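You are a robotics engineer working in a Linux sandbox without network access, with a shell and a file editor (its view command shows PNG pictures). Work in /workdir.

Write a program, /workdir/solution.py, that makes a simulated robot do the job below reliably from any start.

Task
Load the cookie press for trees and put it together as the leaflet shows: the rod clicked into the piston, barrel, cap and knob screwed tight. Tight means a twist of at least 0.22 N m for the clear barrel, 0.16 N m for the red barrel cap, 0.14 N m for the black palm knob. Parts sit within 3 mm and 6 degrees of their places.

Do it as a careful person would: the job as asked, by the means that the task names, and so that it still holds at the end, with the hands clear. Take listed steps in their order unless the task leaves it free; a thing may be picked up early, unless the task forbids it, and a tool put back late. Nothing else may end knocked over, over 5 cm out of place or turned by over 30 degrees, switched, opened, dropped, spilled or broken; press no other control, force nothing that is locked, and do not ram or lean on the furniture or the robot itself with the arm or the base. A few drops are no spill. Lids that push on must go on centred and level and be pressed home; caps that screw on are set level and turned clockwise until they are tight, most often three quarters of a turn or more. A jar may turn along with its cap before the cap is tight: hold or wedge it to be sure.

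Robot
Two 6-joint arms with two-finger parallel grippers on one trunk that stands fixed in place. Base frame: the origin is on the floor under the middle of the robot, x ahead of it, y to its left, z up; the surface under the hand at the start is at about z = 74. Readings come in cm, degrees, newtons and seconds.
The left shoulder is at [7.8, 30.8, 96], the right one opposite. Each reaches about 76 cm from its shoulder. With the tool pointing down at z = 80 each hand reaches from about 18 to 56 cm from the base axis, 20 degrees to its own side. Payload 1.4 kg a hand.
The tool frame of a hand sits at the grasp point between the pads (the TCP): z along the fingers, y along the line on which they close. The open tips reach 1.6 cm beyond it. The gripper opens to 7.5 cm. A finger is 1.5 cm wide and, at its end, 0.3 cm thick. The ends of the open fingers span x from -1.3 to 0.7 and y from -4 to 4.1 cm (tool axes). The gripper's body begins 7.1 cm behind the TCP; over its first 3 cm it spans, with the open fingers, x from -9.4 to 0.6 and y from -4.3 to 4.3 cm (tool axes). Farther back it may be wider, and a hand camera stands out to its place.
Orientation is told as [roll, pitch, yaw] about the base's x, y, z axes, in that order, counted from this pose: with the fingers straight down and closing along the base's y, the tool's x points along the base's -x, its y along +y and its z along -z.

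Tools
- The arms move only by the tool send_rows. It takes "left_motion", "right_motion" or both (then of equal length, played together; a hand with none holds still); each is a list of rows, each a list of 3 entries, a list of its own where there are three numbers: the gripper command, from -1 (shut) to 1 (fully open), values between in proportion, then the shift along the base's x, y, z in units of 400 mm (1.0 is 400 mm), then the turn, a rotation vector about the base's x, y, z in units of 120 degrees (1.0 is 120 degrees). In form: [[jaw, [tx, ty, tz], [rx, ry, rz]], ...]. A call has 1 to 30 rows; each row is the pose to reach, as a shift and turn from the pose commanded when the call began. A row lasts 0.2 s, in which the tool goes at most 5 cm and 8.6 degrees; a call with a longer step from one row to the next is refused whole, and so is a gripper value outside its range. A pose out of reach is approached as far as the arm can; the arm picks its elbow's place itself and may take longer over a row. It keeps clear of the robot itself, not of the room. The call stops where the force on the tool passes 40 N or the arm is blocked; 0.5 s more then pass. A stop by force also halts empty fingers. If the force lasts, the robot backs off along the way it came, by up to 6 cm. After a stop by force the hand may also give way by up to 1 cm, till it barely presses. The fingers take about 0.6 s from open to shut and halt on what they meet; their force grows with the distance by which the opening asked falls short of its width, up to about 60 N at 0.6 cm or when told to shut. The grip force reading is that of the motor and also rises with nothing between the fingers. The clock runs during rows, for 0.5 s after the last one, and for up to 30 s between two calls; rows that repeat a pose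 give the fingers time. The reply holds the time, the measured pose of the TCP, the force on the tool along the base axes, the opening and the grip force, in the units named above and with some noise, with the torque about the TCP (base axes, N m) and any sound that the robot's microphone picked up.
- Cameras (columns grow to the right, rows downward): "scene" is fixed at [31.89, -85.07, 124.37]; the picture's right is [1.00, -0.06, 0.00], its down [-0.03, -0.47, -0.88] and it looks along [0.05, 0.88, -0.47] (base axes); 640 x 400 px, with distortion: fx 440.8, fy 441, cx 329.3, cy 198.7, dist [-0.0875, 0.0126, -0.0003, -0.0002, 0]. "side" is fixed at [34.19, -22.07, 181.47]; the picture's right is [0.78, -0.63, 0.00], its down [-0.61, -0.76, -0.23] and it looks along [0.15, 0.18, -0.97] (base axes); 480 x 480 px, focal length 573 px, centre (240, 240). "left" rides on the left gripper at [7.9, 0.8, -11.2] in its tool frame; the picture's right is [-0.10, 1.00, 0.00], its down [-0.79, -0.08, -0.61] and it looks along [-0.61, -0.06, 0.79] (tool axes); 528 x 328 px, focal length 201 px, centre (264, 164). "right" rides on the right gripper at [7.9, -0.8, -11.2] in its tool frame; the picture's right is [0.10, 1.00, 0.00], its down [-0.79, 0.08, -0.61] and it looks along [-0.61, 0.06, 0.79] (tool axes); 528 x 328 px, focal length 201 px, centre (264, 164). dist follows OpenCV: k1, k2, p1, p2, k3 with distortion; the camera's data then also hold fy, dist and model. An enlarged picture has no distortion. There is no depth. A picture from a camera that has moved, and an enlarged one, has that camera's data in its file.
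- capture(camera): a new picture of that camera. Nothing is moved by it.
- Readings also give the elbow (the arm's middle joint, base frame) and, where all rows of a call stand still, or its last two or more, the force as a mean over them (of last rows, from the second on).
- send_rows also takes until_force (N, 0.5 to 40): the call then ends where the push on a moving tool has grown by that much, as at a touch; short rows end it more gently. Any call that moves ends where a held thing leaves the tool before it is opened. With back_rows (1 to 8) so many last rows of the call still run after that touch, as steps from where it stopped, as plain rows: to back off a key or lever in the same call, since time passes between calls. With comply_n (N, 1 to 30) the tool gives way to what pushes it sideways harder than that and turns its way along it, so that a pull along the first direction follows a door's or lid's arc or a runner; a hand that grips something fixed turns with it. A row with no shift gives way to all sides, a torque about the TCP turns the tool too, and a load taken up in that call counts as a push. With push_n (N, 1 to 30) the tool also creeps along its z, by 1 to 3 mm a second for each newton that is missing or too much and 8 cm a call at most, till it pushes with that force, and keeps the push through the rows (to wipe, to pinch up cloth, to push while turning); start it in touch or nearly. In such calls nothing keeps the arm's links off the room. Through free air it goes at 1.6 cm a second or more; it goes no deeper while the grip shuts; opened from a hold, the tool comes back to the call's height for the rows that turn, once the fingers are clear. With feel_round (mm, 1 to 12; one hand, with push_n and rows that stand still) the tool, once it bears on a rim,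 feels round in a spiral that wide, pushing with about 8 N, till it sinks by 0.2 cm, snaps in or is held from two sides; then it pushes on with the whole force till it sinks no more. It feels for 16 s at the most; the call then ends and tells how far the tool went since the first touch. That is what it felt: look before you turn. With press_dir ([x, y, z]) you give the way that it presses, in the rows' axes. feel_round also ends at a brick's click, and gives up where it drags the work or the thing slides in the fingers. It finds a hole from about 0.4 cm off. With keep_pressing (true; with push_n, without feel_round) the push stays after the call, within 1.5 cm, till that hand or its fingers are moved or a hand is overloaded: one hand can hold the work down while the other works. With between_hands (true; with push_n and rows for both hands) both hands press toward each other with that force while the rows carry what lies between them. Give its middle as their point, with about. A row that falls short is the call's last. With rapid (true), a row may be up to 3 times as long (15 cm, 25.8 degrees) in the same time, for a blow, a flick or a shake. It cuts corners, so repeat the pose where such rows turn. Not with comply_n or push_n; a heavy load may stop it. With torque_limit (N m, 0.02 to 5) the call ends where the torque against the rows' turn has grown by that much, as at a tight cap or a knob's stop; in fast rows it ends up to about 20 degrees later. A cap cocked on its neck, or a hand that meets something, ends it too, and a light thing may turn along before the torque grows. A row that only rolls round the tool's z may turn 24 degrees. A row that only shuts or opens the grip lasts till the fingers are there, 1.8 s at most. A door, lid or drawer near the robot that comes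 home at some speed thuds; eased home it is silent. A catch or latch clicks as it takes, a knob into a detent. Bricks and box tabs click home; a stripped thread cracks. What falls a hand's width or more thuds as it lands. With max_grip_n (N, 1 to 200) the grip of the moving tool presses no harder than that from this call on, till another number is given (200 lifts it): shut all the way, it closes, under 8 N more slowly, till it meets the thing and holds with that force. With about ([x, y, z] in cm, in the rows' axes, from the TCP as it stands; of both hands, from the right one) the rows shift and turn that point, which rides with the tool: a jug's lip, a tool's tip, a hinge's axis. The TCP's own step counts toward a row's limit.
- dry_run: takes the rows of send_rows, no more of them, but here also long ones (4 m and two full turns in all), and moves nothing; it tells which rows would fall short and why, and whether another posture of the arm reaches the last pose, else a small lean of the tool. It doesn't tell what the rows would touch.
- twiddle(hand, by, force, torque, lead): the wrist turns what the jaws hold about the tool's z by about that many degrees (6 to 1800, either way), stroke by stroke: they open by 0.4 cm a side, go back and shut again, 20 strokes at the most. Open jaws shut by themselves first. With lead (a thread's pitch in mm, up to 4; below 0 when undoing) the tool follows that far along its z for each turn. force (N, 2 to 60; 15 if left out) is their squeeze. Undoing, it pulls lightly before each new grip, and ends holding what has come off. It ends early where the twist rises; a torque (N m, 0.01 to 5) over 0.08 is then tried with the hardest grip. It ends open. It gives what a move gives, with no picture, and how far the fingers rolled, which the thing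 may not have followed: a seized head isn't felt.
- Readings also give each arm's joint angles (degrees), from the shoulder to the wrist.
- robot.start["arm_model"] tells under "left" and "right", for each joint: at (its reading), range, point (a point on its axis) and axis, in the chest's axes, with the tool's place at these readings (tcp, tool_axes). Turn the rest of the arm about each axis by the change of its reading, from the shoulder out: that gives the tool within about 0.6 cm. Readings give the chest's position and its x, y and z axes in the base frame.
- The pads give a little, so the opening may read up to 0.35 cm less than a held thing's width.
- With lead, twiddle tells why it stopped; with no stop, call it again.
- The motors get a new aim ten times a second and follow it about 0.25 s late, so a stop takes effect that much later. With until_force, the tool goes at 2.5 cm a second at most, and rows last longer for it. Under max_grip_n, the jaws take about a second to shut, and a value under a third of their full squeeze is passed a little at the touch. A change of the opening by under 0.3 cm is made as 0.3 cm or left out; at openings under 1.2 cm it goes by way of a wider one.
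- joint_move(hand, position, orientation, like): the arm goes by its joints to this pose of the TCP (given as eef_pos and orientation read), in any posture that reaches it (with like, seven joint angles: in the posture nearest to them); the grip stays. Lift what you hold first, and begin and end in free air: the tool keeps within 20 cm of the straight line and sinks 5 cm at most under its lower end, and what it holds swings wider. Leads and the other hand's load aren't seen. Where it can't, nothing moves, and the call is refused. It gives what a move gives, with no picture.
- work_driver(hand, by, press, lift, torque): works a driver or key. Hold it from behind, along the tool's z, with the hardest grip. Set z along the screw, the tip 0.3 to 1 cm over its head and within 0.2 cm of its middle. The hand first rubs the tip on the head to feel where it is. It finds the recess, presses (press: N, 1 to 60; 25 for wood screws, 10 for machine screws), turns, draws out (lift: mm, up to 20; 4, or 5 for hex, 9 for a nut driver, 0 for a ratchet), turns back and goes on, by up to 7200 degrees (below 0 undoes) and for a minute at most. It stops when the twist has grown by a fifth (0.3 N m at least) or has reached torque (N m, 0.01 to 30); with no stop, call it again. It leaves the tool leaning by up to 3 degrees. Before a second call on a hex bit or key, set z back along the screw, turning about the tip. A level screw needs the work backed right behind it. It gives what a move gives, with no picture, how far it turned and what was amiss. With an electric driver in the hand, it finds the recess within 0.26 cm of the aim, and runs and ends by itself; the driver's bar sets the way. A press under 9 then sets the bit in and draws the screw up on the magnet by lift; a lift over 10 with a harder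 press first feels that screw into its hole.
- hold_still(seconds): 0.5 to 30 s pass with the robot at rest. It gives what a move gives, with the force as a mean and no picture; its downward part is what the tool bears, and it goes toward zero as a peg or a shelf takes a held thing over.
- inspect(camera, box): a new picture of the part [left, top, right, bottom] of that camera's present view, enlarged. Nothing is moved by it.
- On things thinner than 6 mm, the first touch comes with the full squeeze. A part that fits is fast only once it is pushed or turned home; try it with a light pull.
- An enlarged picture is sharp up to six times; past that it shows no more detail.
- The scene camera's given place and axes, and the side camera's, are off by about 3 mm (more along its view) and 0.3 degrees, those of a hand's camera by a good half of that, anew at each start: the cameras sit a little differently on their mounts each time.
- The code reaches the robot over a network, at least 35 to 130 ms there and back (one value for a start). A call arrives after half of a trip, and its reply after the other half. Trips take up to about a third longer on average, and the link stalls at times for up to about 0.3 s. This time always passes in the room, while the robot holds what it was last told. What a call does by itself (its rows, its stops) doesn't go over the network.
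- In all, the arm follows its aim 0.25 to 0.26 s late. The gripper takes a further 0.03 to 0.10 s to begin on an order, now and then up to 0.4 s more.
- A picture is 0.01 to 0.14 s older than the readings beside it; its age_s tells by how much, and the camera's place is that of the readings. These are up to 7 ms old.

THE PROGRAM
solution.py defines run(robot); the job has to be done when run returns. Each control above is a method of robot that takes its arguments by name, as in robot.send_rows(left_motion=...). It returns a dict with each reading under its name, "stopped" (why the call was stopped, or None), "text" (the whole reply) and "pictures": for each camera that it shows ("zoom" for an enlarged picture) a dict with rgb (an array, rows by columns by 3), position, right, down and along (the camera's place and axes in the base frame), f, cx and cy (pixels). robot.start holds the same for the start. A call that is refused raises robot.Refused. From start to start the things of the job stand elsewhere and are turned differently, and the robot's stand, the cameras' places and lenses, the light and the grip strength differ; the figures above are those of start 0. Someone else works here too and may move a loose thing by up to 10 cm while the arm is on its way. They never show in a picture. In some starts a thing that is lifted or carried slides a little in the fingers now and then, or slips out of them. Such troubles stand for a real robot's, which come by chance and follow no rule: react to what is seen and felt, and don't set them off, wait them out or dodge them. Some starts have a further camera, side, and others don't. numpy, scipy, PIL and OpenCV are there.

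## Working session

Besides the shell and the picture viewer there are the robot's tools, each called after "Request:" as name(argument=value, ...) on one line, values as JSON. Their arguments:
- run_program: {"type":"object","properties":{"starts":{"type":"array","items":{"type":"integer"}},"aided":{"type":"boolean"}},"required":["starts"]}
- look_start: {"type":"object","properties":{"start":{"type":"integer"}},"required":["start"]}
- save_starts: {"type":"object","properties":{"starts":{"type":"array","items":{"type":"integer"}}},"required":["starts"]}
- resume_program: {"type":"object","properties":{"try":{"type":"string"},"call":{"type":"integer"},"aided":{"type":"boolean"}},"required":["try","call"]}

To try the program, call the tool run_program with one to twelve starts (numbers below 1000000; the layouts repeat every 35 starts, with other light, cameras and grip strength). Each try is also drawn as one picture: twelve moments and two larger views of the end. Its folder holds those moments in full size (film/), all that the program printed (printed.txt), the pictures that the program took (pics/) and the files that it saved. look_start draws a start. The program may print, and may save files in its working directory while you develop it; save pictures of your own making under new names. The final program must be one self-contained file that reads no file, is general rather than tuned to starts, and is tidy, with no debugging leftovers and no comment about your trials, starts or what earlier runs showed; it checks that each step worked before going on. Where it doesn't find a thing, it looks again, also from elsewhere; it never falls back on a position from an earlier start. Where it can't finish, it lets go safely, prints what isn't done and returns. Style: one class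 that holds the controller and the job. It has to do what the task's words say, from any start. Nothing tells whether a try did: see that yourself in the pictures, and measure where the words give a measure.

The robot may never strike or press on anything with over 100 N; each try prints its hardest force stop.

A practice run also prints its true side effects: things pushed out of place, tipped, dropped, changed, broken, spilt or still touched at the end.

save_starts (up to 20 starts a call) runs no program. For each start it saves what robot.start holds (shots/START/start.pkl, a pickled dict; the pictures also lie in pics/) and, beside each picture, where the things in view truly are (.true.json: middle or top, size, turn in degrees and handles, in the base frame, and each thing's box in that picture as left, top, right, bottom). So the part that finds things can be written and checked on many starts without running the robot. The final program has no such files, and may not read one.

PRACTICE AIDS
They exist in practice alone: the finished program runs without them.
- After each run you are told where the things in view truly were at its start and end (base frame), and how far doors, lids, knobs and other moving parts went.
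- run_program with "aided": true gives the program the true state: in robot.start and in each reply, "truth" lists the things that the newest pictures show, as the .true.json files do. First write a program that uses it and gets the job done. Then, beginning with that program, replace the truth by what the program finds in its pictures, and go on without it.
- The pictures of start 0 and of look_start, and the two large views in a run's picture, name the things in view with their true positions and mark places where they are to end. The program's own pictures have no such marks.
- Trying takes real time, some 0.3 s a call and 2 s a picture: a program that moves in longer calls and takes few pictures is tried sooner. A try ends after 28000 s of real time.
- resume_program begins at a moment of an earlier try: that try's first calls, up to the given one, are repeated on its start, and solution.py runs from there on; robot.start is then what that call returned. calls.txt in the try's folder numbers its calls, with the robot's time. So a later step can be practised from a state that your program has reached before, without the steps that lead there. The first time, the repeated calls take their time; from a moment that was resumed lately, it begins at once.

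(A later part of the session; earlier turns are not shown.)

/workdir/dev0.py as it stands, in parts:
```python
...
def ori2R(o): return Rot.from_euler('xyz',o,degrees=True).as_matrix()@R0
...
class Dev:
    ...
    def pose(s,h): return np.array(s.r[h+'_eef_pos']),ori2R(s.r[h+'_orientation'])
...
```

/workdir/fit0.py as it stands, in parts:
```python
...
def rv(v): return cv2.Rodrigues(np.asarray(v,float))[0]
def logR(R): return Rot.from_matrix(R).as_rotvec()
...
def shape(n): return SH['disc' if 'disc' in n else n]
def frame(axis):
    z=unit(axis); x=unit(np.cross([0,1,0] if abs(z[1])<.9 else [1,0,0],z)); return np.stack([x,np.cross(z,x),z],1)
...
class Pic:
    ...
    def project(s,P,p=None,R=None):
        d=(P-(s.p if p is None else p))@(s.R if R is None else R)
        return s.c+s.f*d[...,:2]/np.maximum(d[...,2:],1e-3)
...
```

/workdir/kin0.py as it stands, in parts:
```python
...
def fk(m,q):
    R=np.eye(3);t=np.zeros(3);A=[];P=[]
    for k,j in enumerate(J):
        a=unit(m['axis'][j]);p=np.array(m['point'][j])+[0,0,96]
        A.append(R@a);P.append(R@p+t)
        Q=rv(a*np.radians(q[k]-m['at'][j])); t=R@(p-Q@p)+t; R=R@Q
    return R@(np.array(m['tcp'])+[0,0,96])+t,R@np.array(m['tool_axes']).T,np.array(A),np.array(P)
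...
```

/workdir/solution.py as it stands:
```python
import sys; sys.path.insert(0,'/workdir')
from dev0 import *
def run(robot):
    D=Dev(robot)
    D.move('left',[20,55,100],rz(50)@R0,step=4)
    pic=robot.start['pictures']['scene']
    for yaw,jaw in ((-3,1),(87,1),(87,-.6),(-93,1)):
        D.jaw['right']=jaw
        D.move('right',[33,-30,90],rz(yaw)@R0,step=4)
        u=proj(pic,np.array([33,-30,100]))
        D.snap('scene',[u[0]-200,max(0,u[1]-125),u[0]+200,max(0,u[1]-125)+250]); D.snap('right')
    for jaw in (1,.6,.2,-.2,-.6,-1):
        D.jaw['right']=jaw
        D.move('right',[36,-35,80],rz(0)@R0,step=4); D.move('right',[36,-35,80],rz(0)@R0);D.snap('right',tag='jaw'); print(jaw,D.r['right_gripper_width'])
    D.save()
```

Request:
run_program(starts=[26], aided=true)

```text
start 26: the program ran to its end; ended at 27 s after 31 calls; force stops 0; side effects: none; picture: runs/008_start26/film.png
truly, at the start (base frame, cm): foot ring middle [34.8, -6.4, 75.3], turned -30.0 degrees; green tree disc middle [28.9, 25.6, 76.3], turned -94.0 degrees; dough log middle [37.9, 20.6, 77.8], turned 27.0 degrees; white piston middle [45.2, -31.1, 75.1], turned 130.0 degrees; orange stop collar middle [48.9, -14.4, 75.2], turned -134.0 degrees; clear barrel middle [40.3, 9.1, 76.6], turned 132.0 degrees; steel rod middle [45.0, -17.0, 80.1], turned -90.0 degrees; red barrel cap middle [26.5, -33.3, 75.0], turned -120.0 degrees; black palm knob middle [25.3, -7.4, 75.4], turned -80.0 degrees; pink heart disc middle [29.0, 17.5, 76.3], turned -90.0 degrees; white coaster middle [44.0, 30.0, 74.3], turned -90.0 degrees; yellow star disc middle [29.0, 34.5, 76.3], turned -90.0 degrees; leaflet middle [68.9, 7.7, 87.3], turned -79.0 degrees
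truly, at the end (base frame, cm): foot ring middle [34.8, -6.4, 75.3], turned -30.0 degrees; green tree disc middle [28.9, 25.6, 76.3], turned -94.0 degrees; dough log middle [37.9, 20.6, 77.8], turned 27.0 degrees; white piston middle [45.2, -31.1, 75.1], turned 130.0 degrees; orange stop collar middle [48.9, -14.4, 75.2], turned -134.0 degrees; clear barrel middle [40.3, 9.1, 76.6], turned 132.0 degrees; steel rod middle [45.0, -17.0, 80.1], turned -90.0 degrees; red barrel cap middle [26.5, -33.3, 75.0], turned -120.0 degrees; black palm knob middle [25.3, -7.4, 75.4], turned -80.0 degrees; yellow star disc middle [29.0, 34.5, 76.3], turned -90.0 degrees; white coaster middle [44.0, 30.0, 74.3], turned -90.0 degrees
1 7.49
0.6 6.01
0.2 4.49
-0.2 3.0
-0.6 1.49
-1 0.0
```

```bash
cd /workdir; cat > g0.py <<'E'
import pickle,glob,numpy as np,cv2
from fit0 import *
from dev0 import ori2R
d=pickle.load(open(sorted(glob.glob('runs/*start26/log.pkl'))[-1],'rb')); ims=[]
for k,e in enumerate([e for e in d['log'] if e['cam']=='scene']):
    pic=Pic(e['pic']); p=np.array(e['read']['right_eef_pos']); R=ori2R(e['read']['right_orientation'])
    im=cv2.resize((255*(pic.rgb/255.)**.45).astype(np.uint8),None,fx=2,fy=2,interpolation=cv2.INTER_CUBIC)
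    ax=0 if k==0 else 1
    for a in range(-12,13,2):
        for z in range(-24,3,2):
            P=np.zeros(3);P[ax]=a;P[2]=z
            u=pic.project(p+R@P)*2; cv2.circle(im,tuple(int(v) for v in u),2,(255,0,0) if a==0 or z==0 or z==-10 or abs(a)==10 else (0,255,0),-1)
    ims.append(im[:,330:950])
cv2.imwrite('v/a.png',np.hstack([ims[0],ims[1],ims[3]])[...,::-1])
J=[(255*(e['pic']['rgb']/255.)**.6).astype(np.uint8) for e in d['log'] if e['tag']=='jaw']
cv2.imwrite('v/b.png',np.vstack([np.hstack(J[:3]),np.hstack(J[3:])])[...,::-1])
E
python3 g0.py
```

```text
(no output)
```

View /workdir/v/a.png

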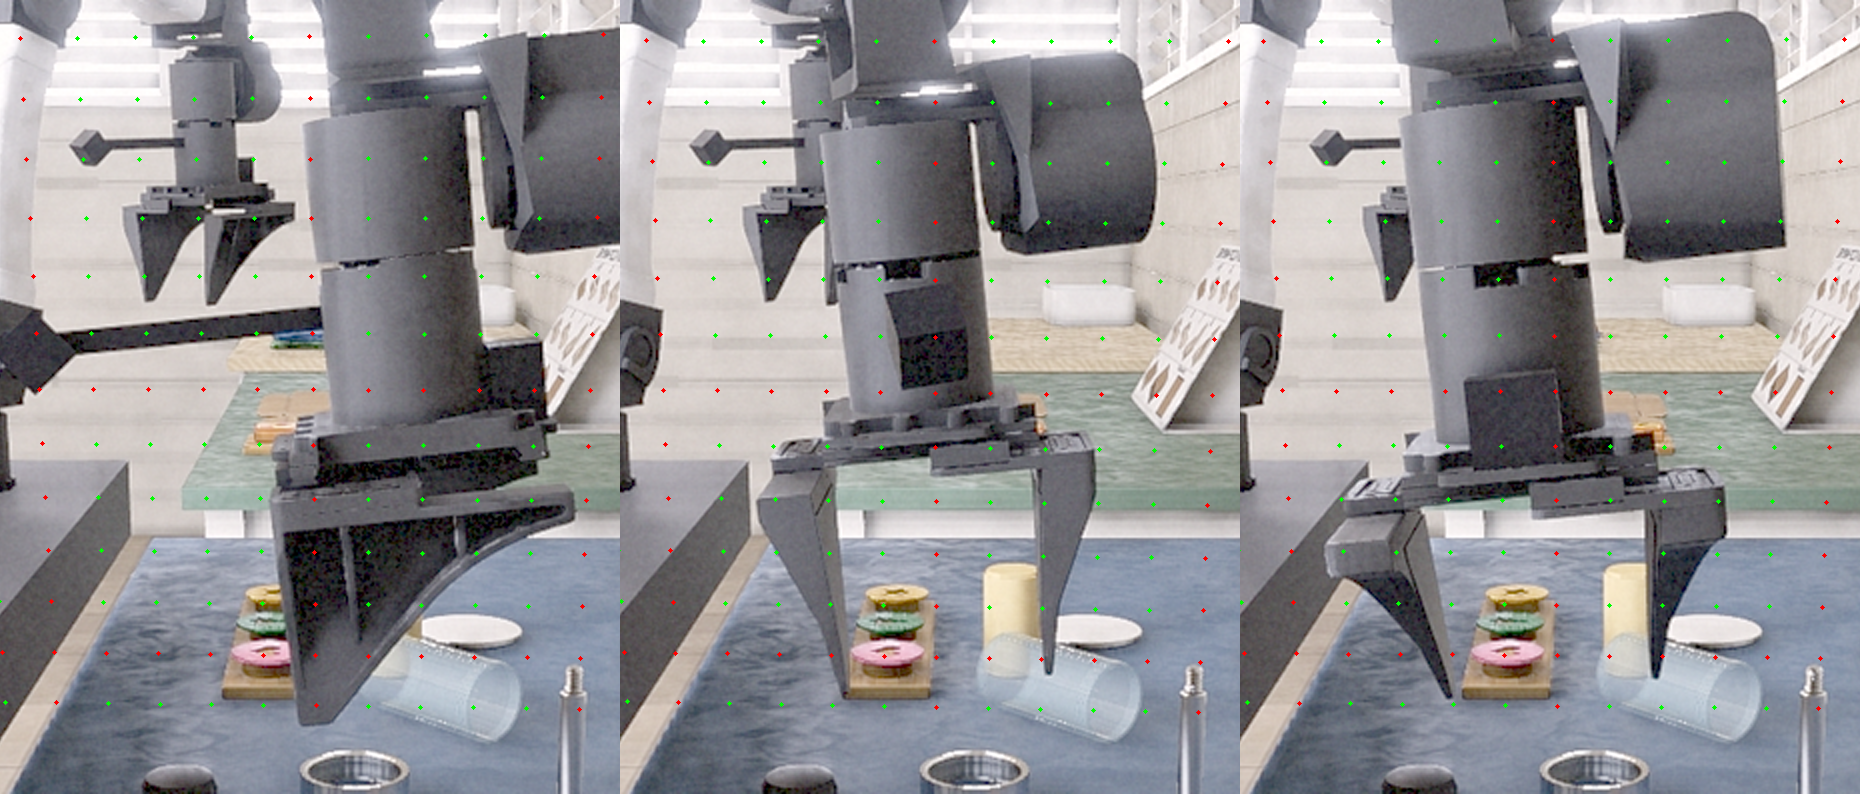

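View /workdir/v/b.png

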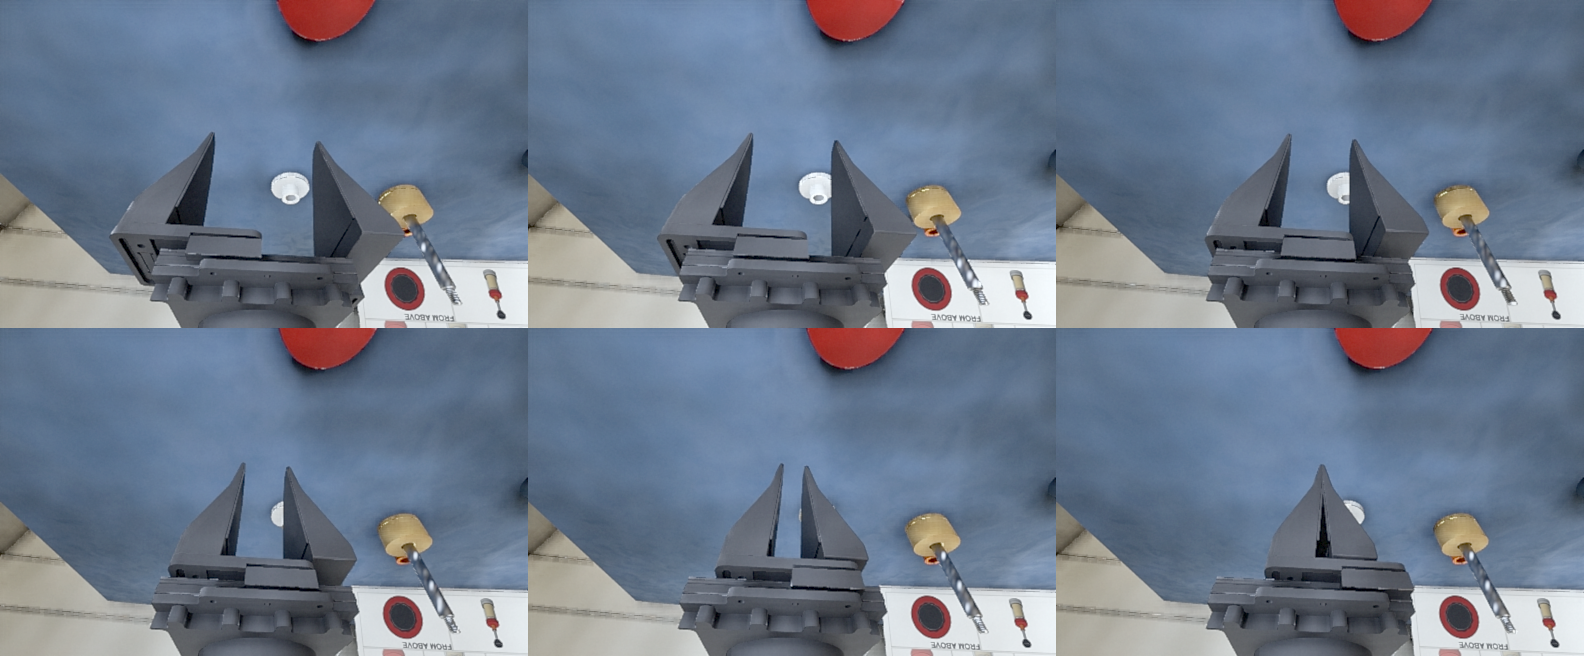

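```bash
cd /workdir
cat > k1.py <<'E'
import pickle,numpy as np
from kin0 import *
np.set_printoptions(precision=2,suppress=True,linewidth=170)
def ik(m,p,R,q):
    q=q.copy()
    for _ in range(6):
        pp,RR,A,P=fk(m,q); Jm=np.vstack([np.cross(A,pp-P).T,A.T]); q+=np.degrees(np.linalg.solve(Jm,np.r_[p-pp,logR(R@RR.T)]))
    return q
for s in (0,13):
  d=pickle.load(open(f'runs/005_start{s}/log.pkl','rb'))
  for h in('right','left'):
    m=d['start']['arm_model'][h]; prev=None; X=[]
    for e in d['log']:
        if e['cam']!=h: continue
        q0=np.array(e['read'][h+'_joint angles'])[J]; q=ik(m,np.array(e['read'][h+'_eef_pos']),ori2R(e['read'][h+'_orientation']),q0); qc=ik(m,*e['cmd'][h],q0)
        if prev is not None:
            pc,Rc=e['cmd'][h]; pp,Rp=prev[1]; f=min(.08,2/np.linalg.norm(pc-pp)) ; v=qc-ik(m,pc+(pp-pc)*f,rv(logR(Rp@Rc.T)*f)@Rc,qc)
            X.append((qc-q,v/f,e['tag']=='small',qc-prev[0],q-prev[2]))
        prev=(qc,e['cmd'][h],q)
    E=np.array([x[0] for x in X]);V=np.array([x[1] for x in X]);sm=np.array([x[2] for x in X])
    for lab,mk in(('big',~sm),('small',sm)):
      print(s,h,lab,' | '.join('%.2f+-%.2f / %.2f+-%.2f'%tuple(v for sg in(1,-1) for x in [E[mk&(V[:,j]*sg>(3 if lab=='big' else .5)),j]] for v in((x.mean(),x.std()) if len(x) else (0,0))) for j in range(6)))
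    if s==0 and h=='left':
        for x in X[:6]: print(x[0],x[3],x[4])
print({k:v for k,v in m.items() if k in('point','at')})
E
python3 k1.py
```

```text
0 right big 0.06+-0.11 / -0.16+-0.23 | 0.45+-0.48 / -0.29+-0.31 | 0.29+-0.30 / -0.64+-0.88 | 0.33+-0.54 / -0.17+-0.23 | 0.02+-0.15 / -0.18+-0.12 | 0.10+-0.18 / -0.26+-0.12
0 right small 0.10+-0.03 / -0.18+-0.14 | 0.05+-0.24 / -0.47+-0.09 | 0.35+-0.19 / -0.09+-0.26 | 0.19+-0.20 / -0.17+-0.17 | 0.00+-0.00 / -0.10+-0.00 | 0.05+-0.06 / -0.14+-0.11
0 left big 0.07+-0.13 / -0.03+-0.16 | 0.28+-0.33 / -0.22+-0.22 | 0.27+-0.22 / -0.29+-0.45 | 0.01+-0.26 / -0.16+-0.19 | 0.20+-0.15 / -0.18+-0.14 | 0.19+-0.25 / -0.17+-0.16
0 left small 0.16+-0.10 / -0.14+-0.03 | 0.32+-0.36 / -0.17+-0.19 | -0.33+-0.70 / -0.40+-0.76 | 0.29+-0.60 / 0.25+-0.41 | 0.00+-0.00 / 0.00+-0.00 | 0.13+-0.11 / -0.29+-0.07
[ 0.03 -0.27  1.11 -0.57  0.24  0.1 ] [-0.21  2.09 -4.    1.87 -0.07 -0.2 ] [-0.1   1.38 -3.41  1.6  -0.02  0.03]
[ 0.22 -0.16 -1.23  0.55  0.37  0.32] [ 0.41 -3.75  7.14 -3.29  0.13  0.4 ] [ 0.22 -3.87  9.48 -4.41 -0.    0.18]
[-0.03  0.11 -0.41  0.41  0.16  0.02] [-0.49  0.35 -0.64  0.19 -0.16 -0.48] [-0.24  0.08 -1.47  0.32  0.06 -0.18]
[ 0.25  0.73 -0.88  0.44  0.28  0.22] [ 0.57  2.89 -5.5   2.74  0.18  0.56] [ 0.29  2.27 -5.03  2.71  0.07  0.36]
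[ 0.12  1.01 -2.02  1.27  0.23  0.09] [-0.28  0.43 -2.08  1.58 -0.09 -0.28] [-0.15  0.15 -0.94  0.75 -0.05 -0.15]
[ 0.04  0.11 -1.39  0.76  0.21 -0.  ] [ 0.   -3.33  8.81 -5.48 -0.    0.  ] [ 0.08 -2.44  8.18 -4.97  0.03  0.09]
13 right big 0.10+-0.13 / -0.03+-0.09 | 0.19+-0.22 / -0.21+-0.11 | 0.09+-0.16 / -0.14+-0.32 | 0.17+-0.24 / -0.12+-0.12 | 0.17+-0.15 / -0.18+-0.13 | 0.13+-0.16 / -0.06+-0.10
13 right small 0.10+-0.06 / -0.05+-0.04 | 0.15+-0.16 / -0.48+-0.14 | 0.34+-0.19 / -0.12+-0.25 | -0.04+-0.23 / -0.37+-0.16 | 0.00+-0.00 / 0.03+-0.00 | 0.15+-0.07 / 0.08+-0.06
13 left big 0.08+-0.13 / -0.08+-0.19 | 0.35+-0.15 / -0.34+-0.15 | 0.21+-0.27 / -0.27+-0.22 | 0.20+-0.28 / -0.28+-0.28 | 0.05+-0.18 / -0.12+-0.13 | 0.16+-0.23 / -0.07+-0.17
13 left small 0.15+-0.04 / -0.15+-0.06 | 0.38+-0.20 / -0.40+-0.21 | 0.30+-0.42 / -0.38+-0.25 | 0.50+-0.44 / -0.24+-0.31 | 0.00+-0.00 / 0.00+-0.00 | 0.07+-0.14 / -0.29+-0.09
{'at': [47.45, 23.65, 0.0, 79.68, 76.36, 90.08, 47.35], 'point': [[6.0, 30.0, -4.09], [7.35, 28.52, 0.0], [7.35, 28.52, 0.0], [14.51, 20.72, 24.18], [31.57, 2.14, 24.38], [34.27, -0.8, 17.0], [31.61, 2.1, 13.45]]}
```

```bash
cd /workdir; mkdir -p src
cat > src/p1_head.py <<'E'
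"""Loads the cookie press for trees and puts it together as its leaflet shows.

Lengths are in cm and angles in radians unless a name says otherwise. A pose is a pair (p, R).
Every part is a body of revolution, with p in the middle of its foot and R[:, 2] along its axis.
One Kalman filter holds the poses of the parts and the errors of arms and cameras. It is fed by
fitting the parts' outlines to pictures, and all motion is planned in its corrected frame.
"""
from types import SimpleNamespace as Record

import cv2
import numpy as np
from scipy import ndimage
from scipy.spatial import ConvexHull
from scipy.spatial.transform import Rotation

DEG = np.pi / 180
UP = np.array([0.0, 0.0, 1.0])
TOOL_DOWN = np.diag([-1.0, 1.0, -1.0])
HANDS = ("left", "right")
TABLE_Z = 74.0
FULL_OPENING = 7.5
TIP = 1.6  # how far the fingertips reach beyond the TCP


class Trouble(Exception):
    """A step did not work out."""


# ---------------------------------------------------------------- geometry

def unit(v):
    v = np.asarray(v, float)
    return v / np.maximum(np.linalg.norm(v, axis=-1, keepdims=True), 1e-12)


def dot(a, b):
    return (a * b).sum(-1)


def wrap(angle):
    return (angle + np.pi) % (2 * np.pi) - np.pi


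def turn(vector):
    return Rotation.from_rotvec(vector).as_matrix()


def turn_vector(R):
    return Rotation.from_matrix(R).as_rotvec()


def skew(v):
    return np.array([[0, -v[2], v[1]], [v[2], 0, -v[0]], [-v[1], v[0], 0]])


def swing(a, b):
    """The smallest rotation that takes direction a to direction b."""
    axis = np.cross(a, b)
    return turn(unit(axis) * np.arctan2(np.linalg.norm(axis), a @ b))


def angle_between(a, b):
    return np.arctan2(np.linalg.norm(np.cross(a, b)), a @ b)


def heading(angle):
    return np.stack([np.cos(angle), np.sin(angle), np.zeros_like(angle)], -1)


def along(axis):
    """Some frame whose z lies along the axis."""
    z = unit(axis)
    x = unit(np.cross([0, 1, 0] if abs(z[1]) < 0.9 else [1, 0, 0], z))
    return np.stack([x, np.cross(z, x), z], 1)


def compose(a, b):
    return a[0] + a[1] @ b[0], a[1] @ b[1]


def invert(a):
    return -a[1].T @ a[0], a[1].T


def blend(a, b, share):
    return a[0] + share * (b[0] - a[0]), turn(share * turn_vector(b[1] @ a[1].T)) @ a[1]


def shifted(pose, shift):
    return pose[0] + shift, pose[1]


def turned(pose, centre, R):
    return centre + R @ (pose[0] - centre), R @ pose[1]


def lever(arm):
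    """Maps the small motion (shift, turn) of a frame to that of a point at the end of the arm."""
    M = np.eye(6)
    M[:3, 3:] = -skew(arm)
    return M


def both(R):
    return np.kron(np.eye(2), R)


# ---------------------------------------------------------------- the parts

def solid(profile, rims, sides, colour, clear=False):
    """A body of revolution. The profile lists (radius, height) round its cross section; rims
    are the corners that show as circles, sides the segments that show as outlines."""
    profile = np.array(profile, float)
    radius, height = profile.max(0)
    cells = np.zeros((int(height / 0.02) + 3, int(radius / 0.02) + 3), np.uint8)
    cv2.fillPoly(cells, [np.round(profile / 0.02 + [0, 1]).astype(np.int32)], 1)
    cells = cv2.erode(cells, np.ones((5, 5), np.uint8))
    return Record(profile=profile, rims=rims, sides=sides, colour=colour, clear=clear,
                  radius=radius, height=height, cells=cells > 0)


DISC = [(0, 0), (2.45, 0), (2.535, 0.11), (2.53, 0.3), (0, 0.3)]
SHAPES = {
    "ring": solid([(2.126, 0), (2.9, 0), (2.9, 1.2), (2.97, 1.2), (2.97, 2.6), (2.7, 2.6),
                   (2.6, 2.45), (2.6, 1.2), (2.126, 1.2)], [4, 5, 8], [], None),
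    "disc": solid(DISC, [2, 3], [], "green"),
    "barrel": solid([(2.35, 0), (2.57, 0), (2.57, 10), (2.35, 10)], [1, 2], [1], None, True),
    "dough": solid([(0, 0), (1.85, 0), (2.1, 0.25), (2.1, 7.35), (1.85, 7.6), (0, 7.6)],
                   [1, 2, 3, 4], [2], "tan"),
    "piston": solid([(0, 0), (2.15, 0), (2.23, 0.14), (2.23, 0.74), (2.15, 0.8), (1, 0.8),
                     (1, 2.2), (0.75, 2.2), (0.622, 2.08), (0.622, 0.8), (0, 0.8)],
                    [2, 3, 6, 8], [2, 5], "white"),
    "rod": solid([(0, 0), (0.6, 0), (0.6, 9.85), (0.395, 9.85), (0.395, 10.9), (0.3, 11), (0, 11)],
                 [1, 2, 4], [1, 3], None),
    "cap": solid([(2.6, 0), (2.97, 0), (3, 1.2), (2.9, 1.6), (0.646, 2.1), (0.646, 1.3),
                  (2.6, 1.3)], [1, 2, 3, 4], [1], "red"),
    "collar": solid([(0.635, 0), (1.105, 0), (1.105, 2.4), (0.75, 2.4), (0.635, 2.3)],
                    [1, 2, 4], [1], "orange"),
    "knob": solid([(0, 0), (1.174, 0), (1.993, 1.32), (2.062, 1.98), (1.797, 2.617), (0, 2.9)],
                  [1, 2, 4], [1, 2, 3], "black"),
    "star": solid(DISC, [2, 3], [], "tan"),
    "heart": solid(DISC, [2, 3], [], "pink"),
    "coaster": solid([(0, 0), (4.1, 0), (4.183, 0.2), (4.2, 0.52), (4.1, 0.7), (0, 0.7)],
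                     [2, 3], [], "white"),
    "holder": solid([(0, 0), (2.5, 0), (2.5, 3), (0.75, 3), (0.75, 0.6), (0, 0.6)],
                    [1, 2], [1], "tan"),
}


def within(shape, points):
    """Which points, given in the body's frame, lie inside it."""
    row = np.clip((points[..., 2] / 0.02 + 1.5).astype(int), 0, shape.cells.shape[0] - 1)
    column = (np.hypot(points[..., 0], points[..., 1]) / 0.02 + 0.5).astype(int)
    return shape.cells[row, np.minimum(column, shape.cells.shape[1] - 1)]


def blocked(shape, points, eye):
    """Which points the body hides from the eye, all in the body's frame."""
    rays = unit(eye - points)
    middle = np.array([0, 0, shape.height / 2]) - points
    reach = np.hypot(shape.radius, shape.height / 2)
    nearest = dot(middle, rays)
    near = np.flatnonzero((dot(middle, middle) - nearest ** 2 < reach ** 2) & (nearest > -reach))
    depth = nearest[near, None] + np.arange(-reach, reach, 0.1)
    inside = within(shape, points[near, None] + depth[..., None] * rays[near, None])
    hidden = np.zeros(len(points), bool)
    hidden[near] = (inside & (depth > 0.1)).any(1)
    return hidden


def outline(shape, eye, step):
    """Points on the edges that the body shows to the eye and their tangents, in its frame."""
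    points, tangents = [], []
    for radius, height in shape.profile[shape.rims]:
        a = np.linspace(0, 2 * np.pi, max(12, int(2 * np.pi * radius / step)), endpoint=False)
        points.append(radius * heading(a) + height * UP)
        tangents.append(heading(a + np.pi / 2))
    for k in shape.sides:
        (r0, z0), (r1, z1) = shape.profile[k:k + 2]
        cosine = (r0 + (r1 - r0) * (eye[2] - z0) / (z1 - z0)) / max(np.hypot(*eye[:2]), 1e-6)
        for sign in (1, -1) if abs(cosine) < 1 else ():
            out = heading(np.arctan2(eye[1], eye[0]) + sign * np.arccos(cosine))
            start, run = r0 * out + z0 * UP, (r1 - r0) * out + (z1 - z0) * UP
            count = max(1, int(abs(z1 - z0) / step))
            points.append(start + (np.arange(count)[:, None] + 0.5) / count * run)
            tangents.append(np.tile(unit(run), (count, 1)))
    points, tangents = np.vstack(points), np.vstack(tangents)
    seen = np.ones(len(points), bool) if shape.clear else ~blocked(shape, points, eye)
    return points[seen], tangents[seen]


# ---------------------------------------------------------------- the gripper

def slab(*sections):
    """Face planes of the convex block through the sections (z, x from, x to, y from, y to)."""
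    corners = [(x, y, z) for z, x0, x1, y0, y1 in sections for x in (x0, x1) for y in (y0, y1)]
    return np.unique(ConvexHull(corners).equations.round(6), axis=0)


FINGER = slab((1.75, -0.8, 0.9, -0.12, 0.45), (-5, -9.4, 1, -0.12, 2.3), (-7.1, -9.4, 1, -0.12, 2.3))
PALM = slab((-6.8, -9.6, 0.8, -5.5, 5.5), (-10, -9.6, 0.8, -5.5, 5.5))
WRIST = slab((-10, -7.6, -1.2, -3.2, 3.2), (-28, -9, 0, -4.5, 4.5))


def pierced(block, points, eye):
    """Which lines from the points to the eye pass through the convex block."""
    start = points @ block[:, :3].T + block[:, 3]
    slope = (eye @ block[:, :3].T + block[:, 3]) - start
    meet = -start / np.where(abs(slope) < 1e-9, 1e-9, slope)
    enter = np.where(slope < 0, meet, 0).max(1)
    leave = np.where(slope >= 0, meet, 1).min(1)
    return np.maximum(enter, 0) < np.minimum(leave, 1)


# ---------------------------------------------------------------- the arms' kinematics

def arm_geometry(model, chest):
    """Link lengths and joint limits, for joint angles as solve_joints counts them."""
    used = [0, 1, 3, 4, 5, 6]
    point, axis = np.array(model["point"])[used] + chest, np.array(model["axis"])[used]
    tcp, axes = np.array(model["tcp"]) + chest, turn(turn_vector(np.array(model["tool_axes"]).T))
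    wrist = point[5] + axis[5] * ((point[4] - point[5]) @ axis[5])
    arm = Record(foot=np.r_[point[0, :2], point[1, 2]], tcp=axes.T @ (tcp - wrist),
                 shoulder=np.linalg.norm((point[1] - point[0])[:2]),
                 upper=np.linalg.norm(point[2] - point[1]),
                 fore=np.linalg.norm(point[3] - point[2]),
                 drop=np.linalg.norm(wrist - point[3]))
    angles = solve_joints(arm, tcp, axes)[0]
    sign = np.sign(dot(linkage(arm, angles).axes, axis))
    ends = (np.array(model["range"])[used] - np.array(model["at"])[used, None]) * DEG
    arm.limits = np.sort(angles[:, None] + sign[:, None] * ends, axis=1)
    return arm


def solve_joints(arm, p, R):
    """Joint angles for one or many tool poses, and the reach that is left over."""
    z = R[..., 2]
    wrist = p - R @ arm.tcp - arm.foot
    azimuth = np.arctan2(wrist[..., 1], wrist[..., 0])
    out, hinge = heading(azimuth), heading(azimuth + np.pi / 2)
    side_axis = unit(np.cross(z, hinge))
    drop = np.cross(hinge, side_axis)
    span = wrist - arm.drop * drop - arm.shoulder * out
    length = np.linalg.norm(span, axis=-1)
    cosine = (length ** 2 - arm.upper ** 2 - arm.fore ** 2) / (2 * arm.upper * arm.fore)
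    elbow = np.arccos(np.clip(cosine, -1, 1))
    shoulder = (np.arctan2(dot(span, out), span[..., 2])
                - np.arctan2(arm.fore * np.sin(elbow), arm.upper + arm.fore * np.cos(elbow)))
    pitch = wrap(np.arctan2(dot(drop, out), drop[..., 2]) - shoulder - elbow)
    side = np.arctan2(dot(z, np.cross(side_axis, drop)), dot(z, drop))
    roll = np.arctan2(dot(R[..., 1], np.cross(z, -side_axis) * -1) * 0 + dot(R[..., 1], side_axis),
                      dot(R[..., 1], np.cross(side_axis, z)))
    return np.stack([azimuth, shoulder, elbow, pitch, side, roll], -1), arm.upper + arm.fore - length


def linkage(arm, angles):
    """The tool pose, and each joint's axis and a point on it, for one or many sets of angles."""
    a = [angles[..., k, None] for k in range(6)]
    out, hinge = heading(angles[..., 0]), heading(angles[..., 0] + np.pi / 2)

    def link(angle):
        return np.sin(angle) * out + np.cos(angle) * UP

    foot = arm.foot + 0 * out
    shoulder = foot + arm.shoulder * out
    elbow = shoulder + arm.upper * link(a[1])
    knuckle = elbow + arm.fore * link(a[1] + a[2])
    drop = link(a[1] + a[2] + a[3])
    wrist = knuckle + arm.drop * drop
    side_axis = np.cross(drop, hinge)
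    z = np.cos(a[4]) * drop + np.sin(a[4]) * np.cross(side_axis, drop)
    y = np.cos(a[5]) * np.cross(side_axis, z) + np.sin(a[5]) * side_axis
    R = np.stack([np.cross(y, z), y, z], -1)
    return Record(p=wrist + R @ arm.tcp, R=R,
                  axes=np.stack([UP + 0 * out, hinge, hinge, hinge, side_axis, z], -2),
                  points=np.stack([foot, shoulder, elbow, knuckle, wrist, wrist], -2))


def weight_torques(chain):
    """Roughly what the arm's own weight puts on each joint, in N m."""
    points = chain.points
    loads = [(1, 12, (points[1] + points[2]) / 2), (2, 10, (points[2] + points[3]) / 2),
             (3, 5, points[4]), (5, 8, points[4] + 4.6 * chain.R[:, 2])]
    return sum(np.where(np.arange(6) <= last, dot(np.cross(at - points, -UP), chain.axes), 0)
               * newtons / 100 for last, newtons, at in loads)


E
python3 - <<'E'
import re
s=open('src/p1_head.py').read()
s=s.replace("""    roll = np.arctan2(dot(R[..., 1], np.cross(z, -side_axis) * -1) * 0 + dot(R[..., 1], side_axis),
                      dot(R[..., 1], np.cross(side_axis, z)))""","""    roll = np.arctan2(dot(R[..., 1], side_axis), dot(R[..., 1], np.cross(side_axis, z)))""")
open('src/p1_head.py','w').write(s)
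exec(s)
import pickle
np.set_printoptions(precision=3,suppress=True,linewidth=170)
d=pickle.load(open('runs/005_start0/log.pkl','rb'))
from dev0 import ori2R
for h in HANDS:
    arm=arm_geometry(d['start']['arm_model'][h],np.array([0,0,96.])); print(arm.foot,arm.tcp,arm.shoulder,arm.upper,arm.fore,arm.drop,(arm.limits/DEG).T)
    for e in [e for e in d['log'] if e['cam']==h][6:10]:
        p=np.array(e['read'][h+'_eef_pos']);R=ori2R(e['read'][h+'_orientation']); g,m=solve_joints(arm,p,R); c=linkage(arm,g)
        print(g/DEG,e['read'][h+'_joint angles'],abs(c.p-p).max().round(4),abs(c.R-R).max().round(4),weight_torques(c))
    # axis check
    for j in range(6):
        g2=g.copy();g2[j]+=1e-5;c2=linkage(arm,g2); assert np.allclose(turn_vector(c2.R@c.R.T)/1e-5,c.axes[j],atol=1e-3),j; assert np.allclose((c2.p-c.p)/1e-5,np.cross(c.axes[j],c.p-c.points[j]),atol=1e-2),j
E
```

```text
[ 6. 30. 96.] [ 4.405 -0.001 16.624] 1.9972230721679542 26.400691278828283 25.22388748785563 7.402750133901355 [[-173.005  -87.991  -11.768  -74.241  -88.001 -117.997]
 [ 147.995  118.009  161.232  101.759   87.999  118.003]]
[-35.766  51.308  20.195  90.33   12.868 -20.726] [35.8, 51.3, 0.0, 33.9, 76.6, 102.9, 20.7] 0.0 0.0 [ 0.    10.693  4.718  0.412 -0.078 -0.   ]
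[-12.494   4.997 105.201  57.273  -5.462   5.585] [12.5, 5.0, 0.0, 118.9, 43.6, 84.6, -5.5] 0.0 0.0 [0.    5.216 4.549 0.288 0.034 0.   ]
[-55.213  21.16   72.678  76.203  12.008 -18.225] [55.2, 21.1, 0.0, 86.5, 62.4, 102.0, 18.2] 0.0 0.0 [ 0.     7.522  4.759  0.229 -0.075  0.   ]
[-20.468  32.164  57.069  85.669  12.225  26.782] [20.5, 32.1, 0.0, 70.9, 71.9, 102.3, -26.8] 0.0 0.0 [ 0.     8.733  4.657  0.117 -0.078  0.   ]
[  6. -30.  96.] [ 4.399  0.    16.636] 2.0039211561336434 26.40169880897819 25.227867527795524 7.3916242659023155 [[-148.004  -88.023  -11.725  -74.257  -88.003 -118.005]
 [ 172.996  117.977  161.275  101.743   87.997  117.995]]
[  2.763  -7.19  119.52   35.092  -9.156  13.234] [2.7, -7.3, 0.0, 133.4, 21.3, 99.1, 13.2] 0.0 0.0 [0.    3.955 4.914 0.713 0.049 0.   ]
[ 19.624   1.472 102.547  64.47  -15.846  19.986] [19.7, 1.5, 0.0, 116.3, 50.7, 105.9, 20.0] 0.0 0.0 [0.    4.865 4.668 0.262 0.098 0.   ]
[ 54.871  19.266  71.425  82.754  -1.412 -60.498] [54.9, 19.3, 0.0, 85.2, 69.0, 91.4, -60.5] 0.0 0.0 [ 0.     7.219  4.692  0.152  0.009 -0.   ]
[ 22.7    34.313  57.279  84.489 -14.361 -55.453] [22.7, 34.3, 0.0, 71.1, 70.7, 104.4, -55.5] 0.0 0.0 [ 0.     8.945  4.629  0.09   0.091 -0.   ]
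```

```bash
cd /workdir; ls; wc src/*
```

```text
__pycache__
cal0.pkl
cal0.py
dev0.py
fit0.py
g0.py
k1.py
kin0.py
mont.py
pics
prof0.py
prof1.py
prof2.py
runs
shots
solution.py
src
start0
v
  286  1627 11940 src/p1_head.py
```

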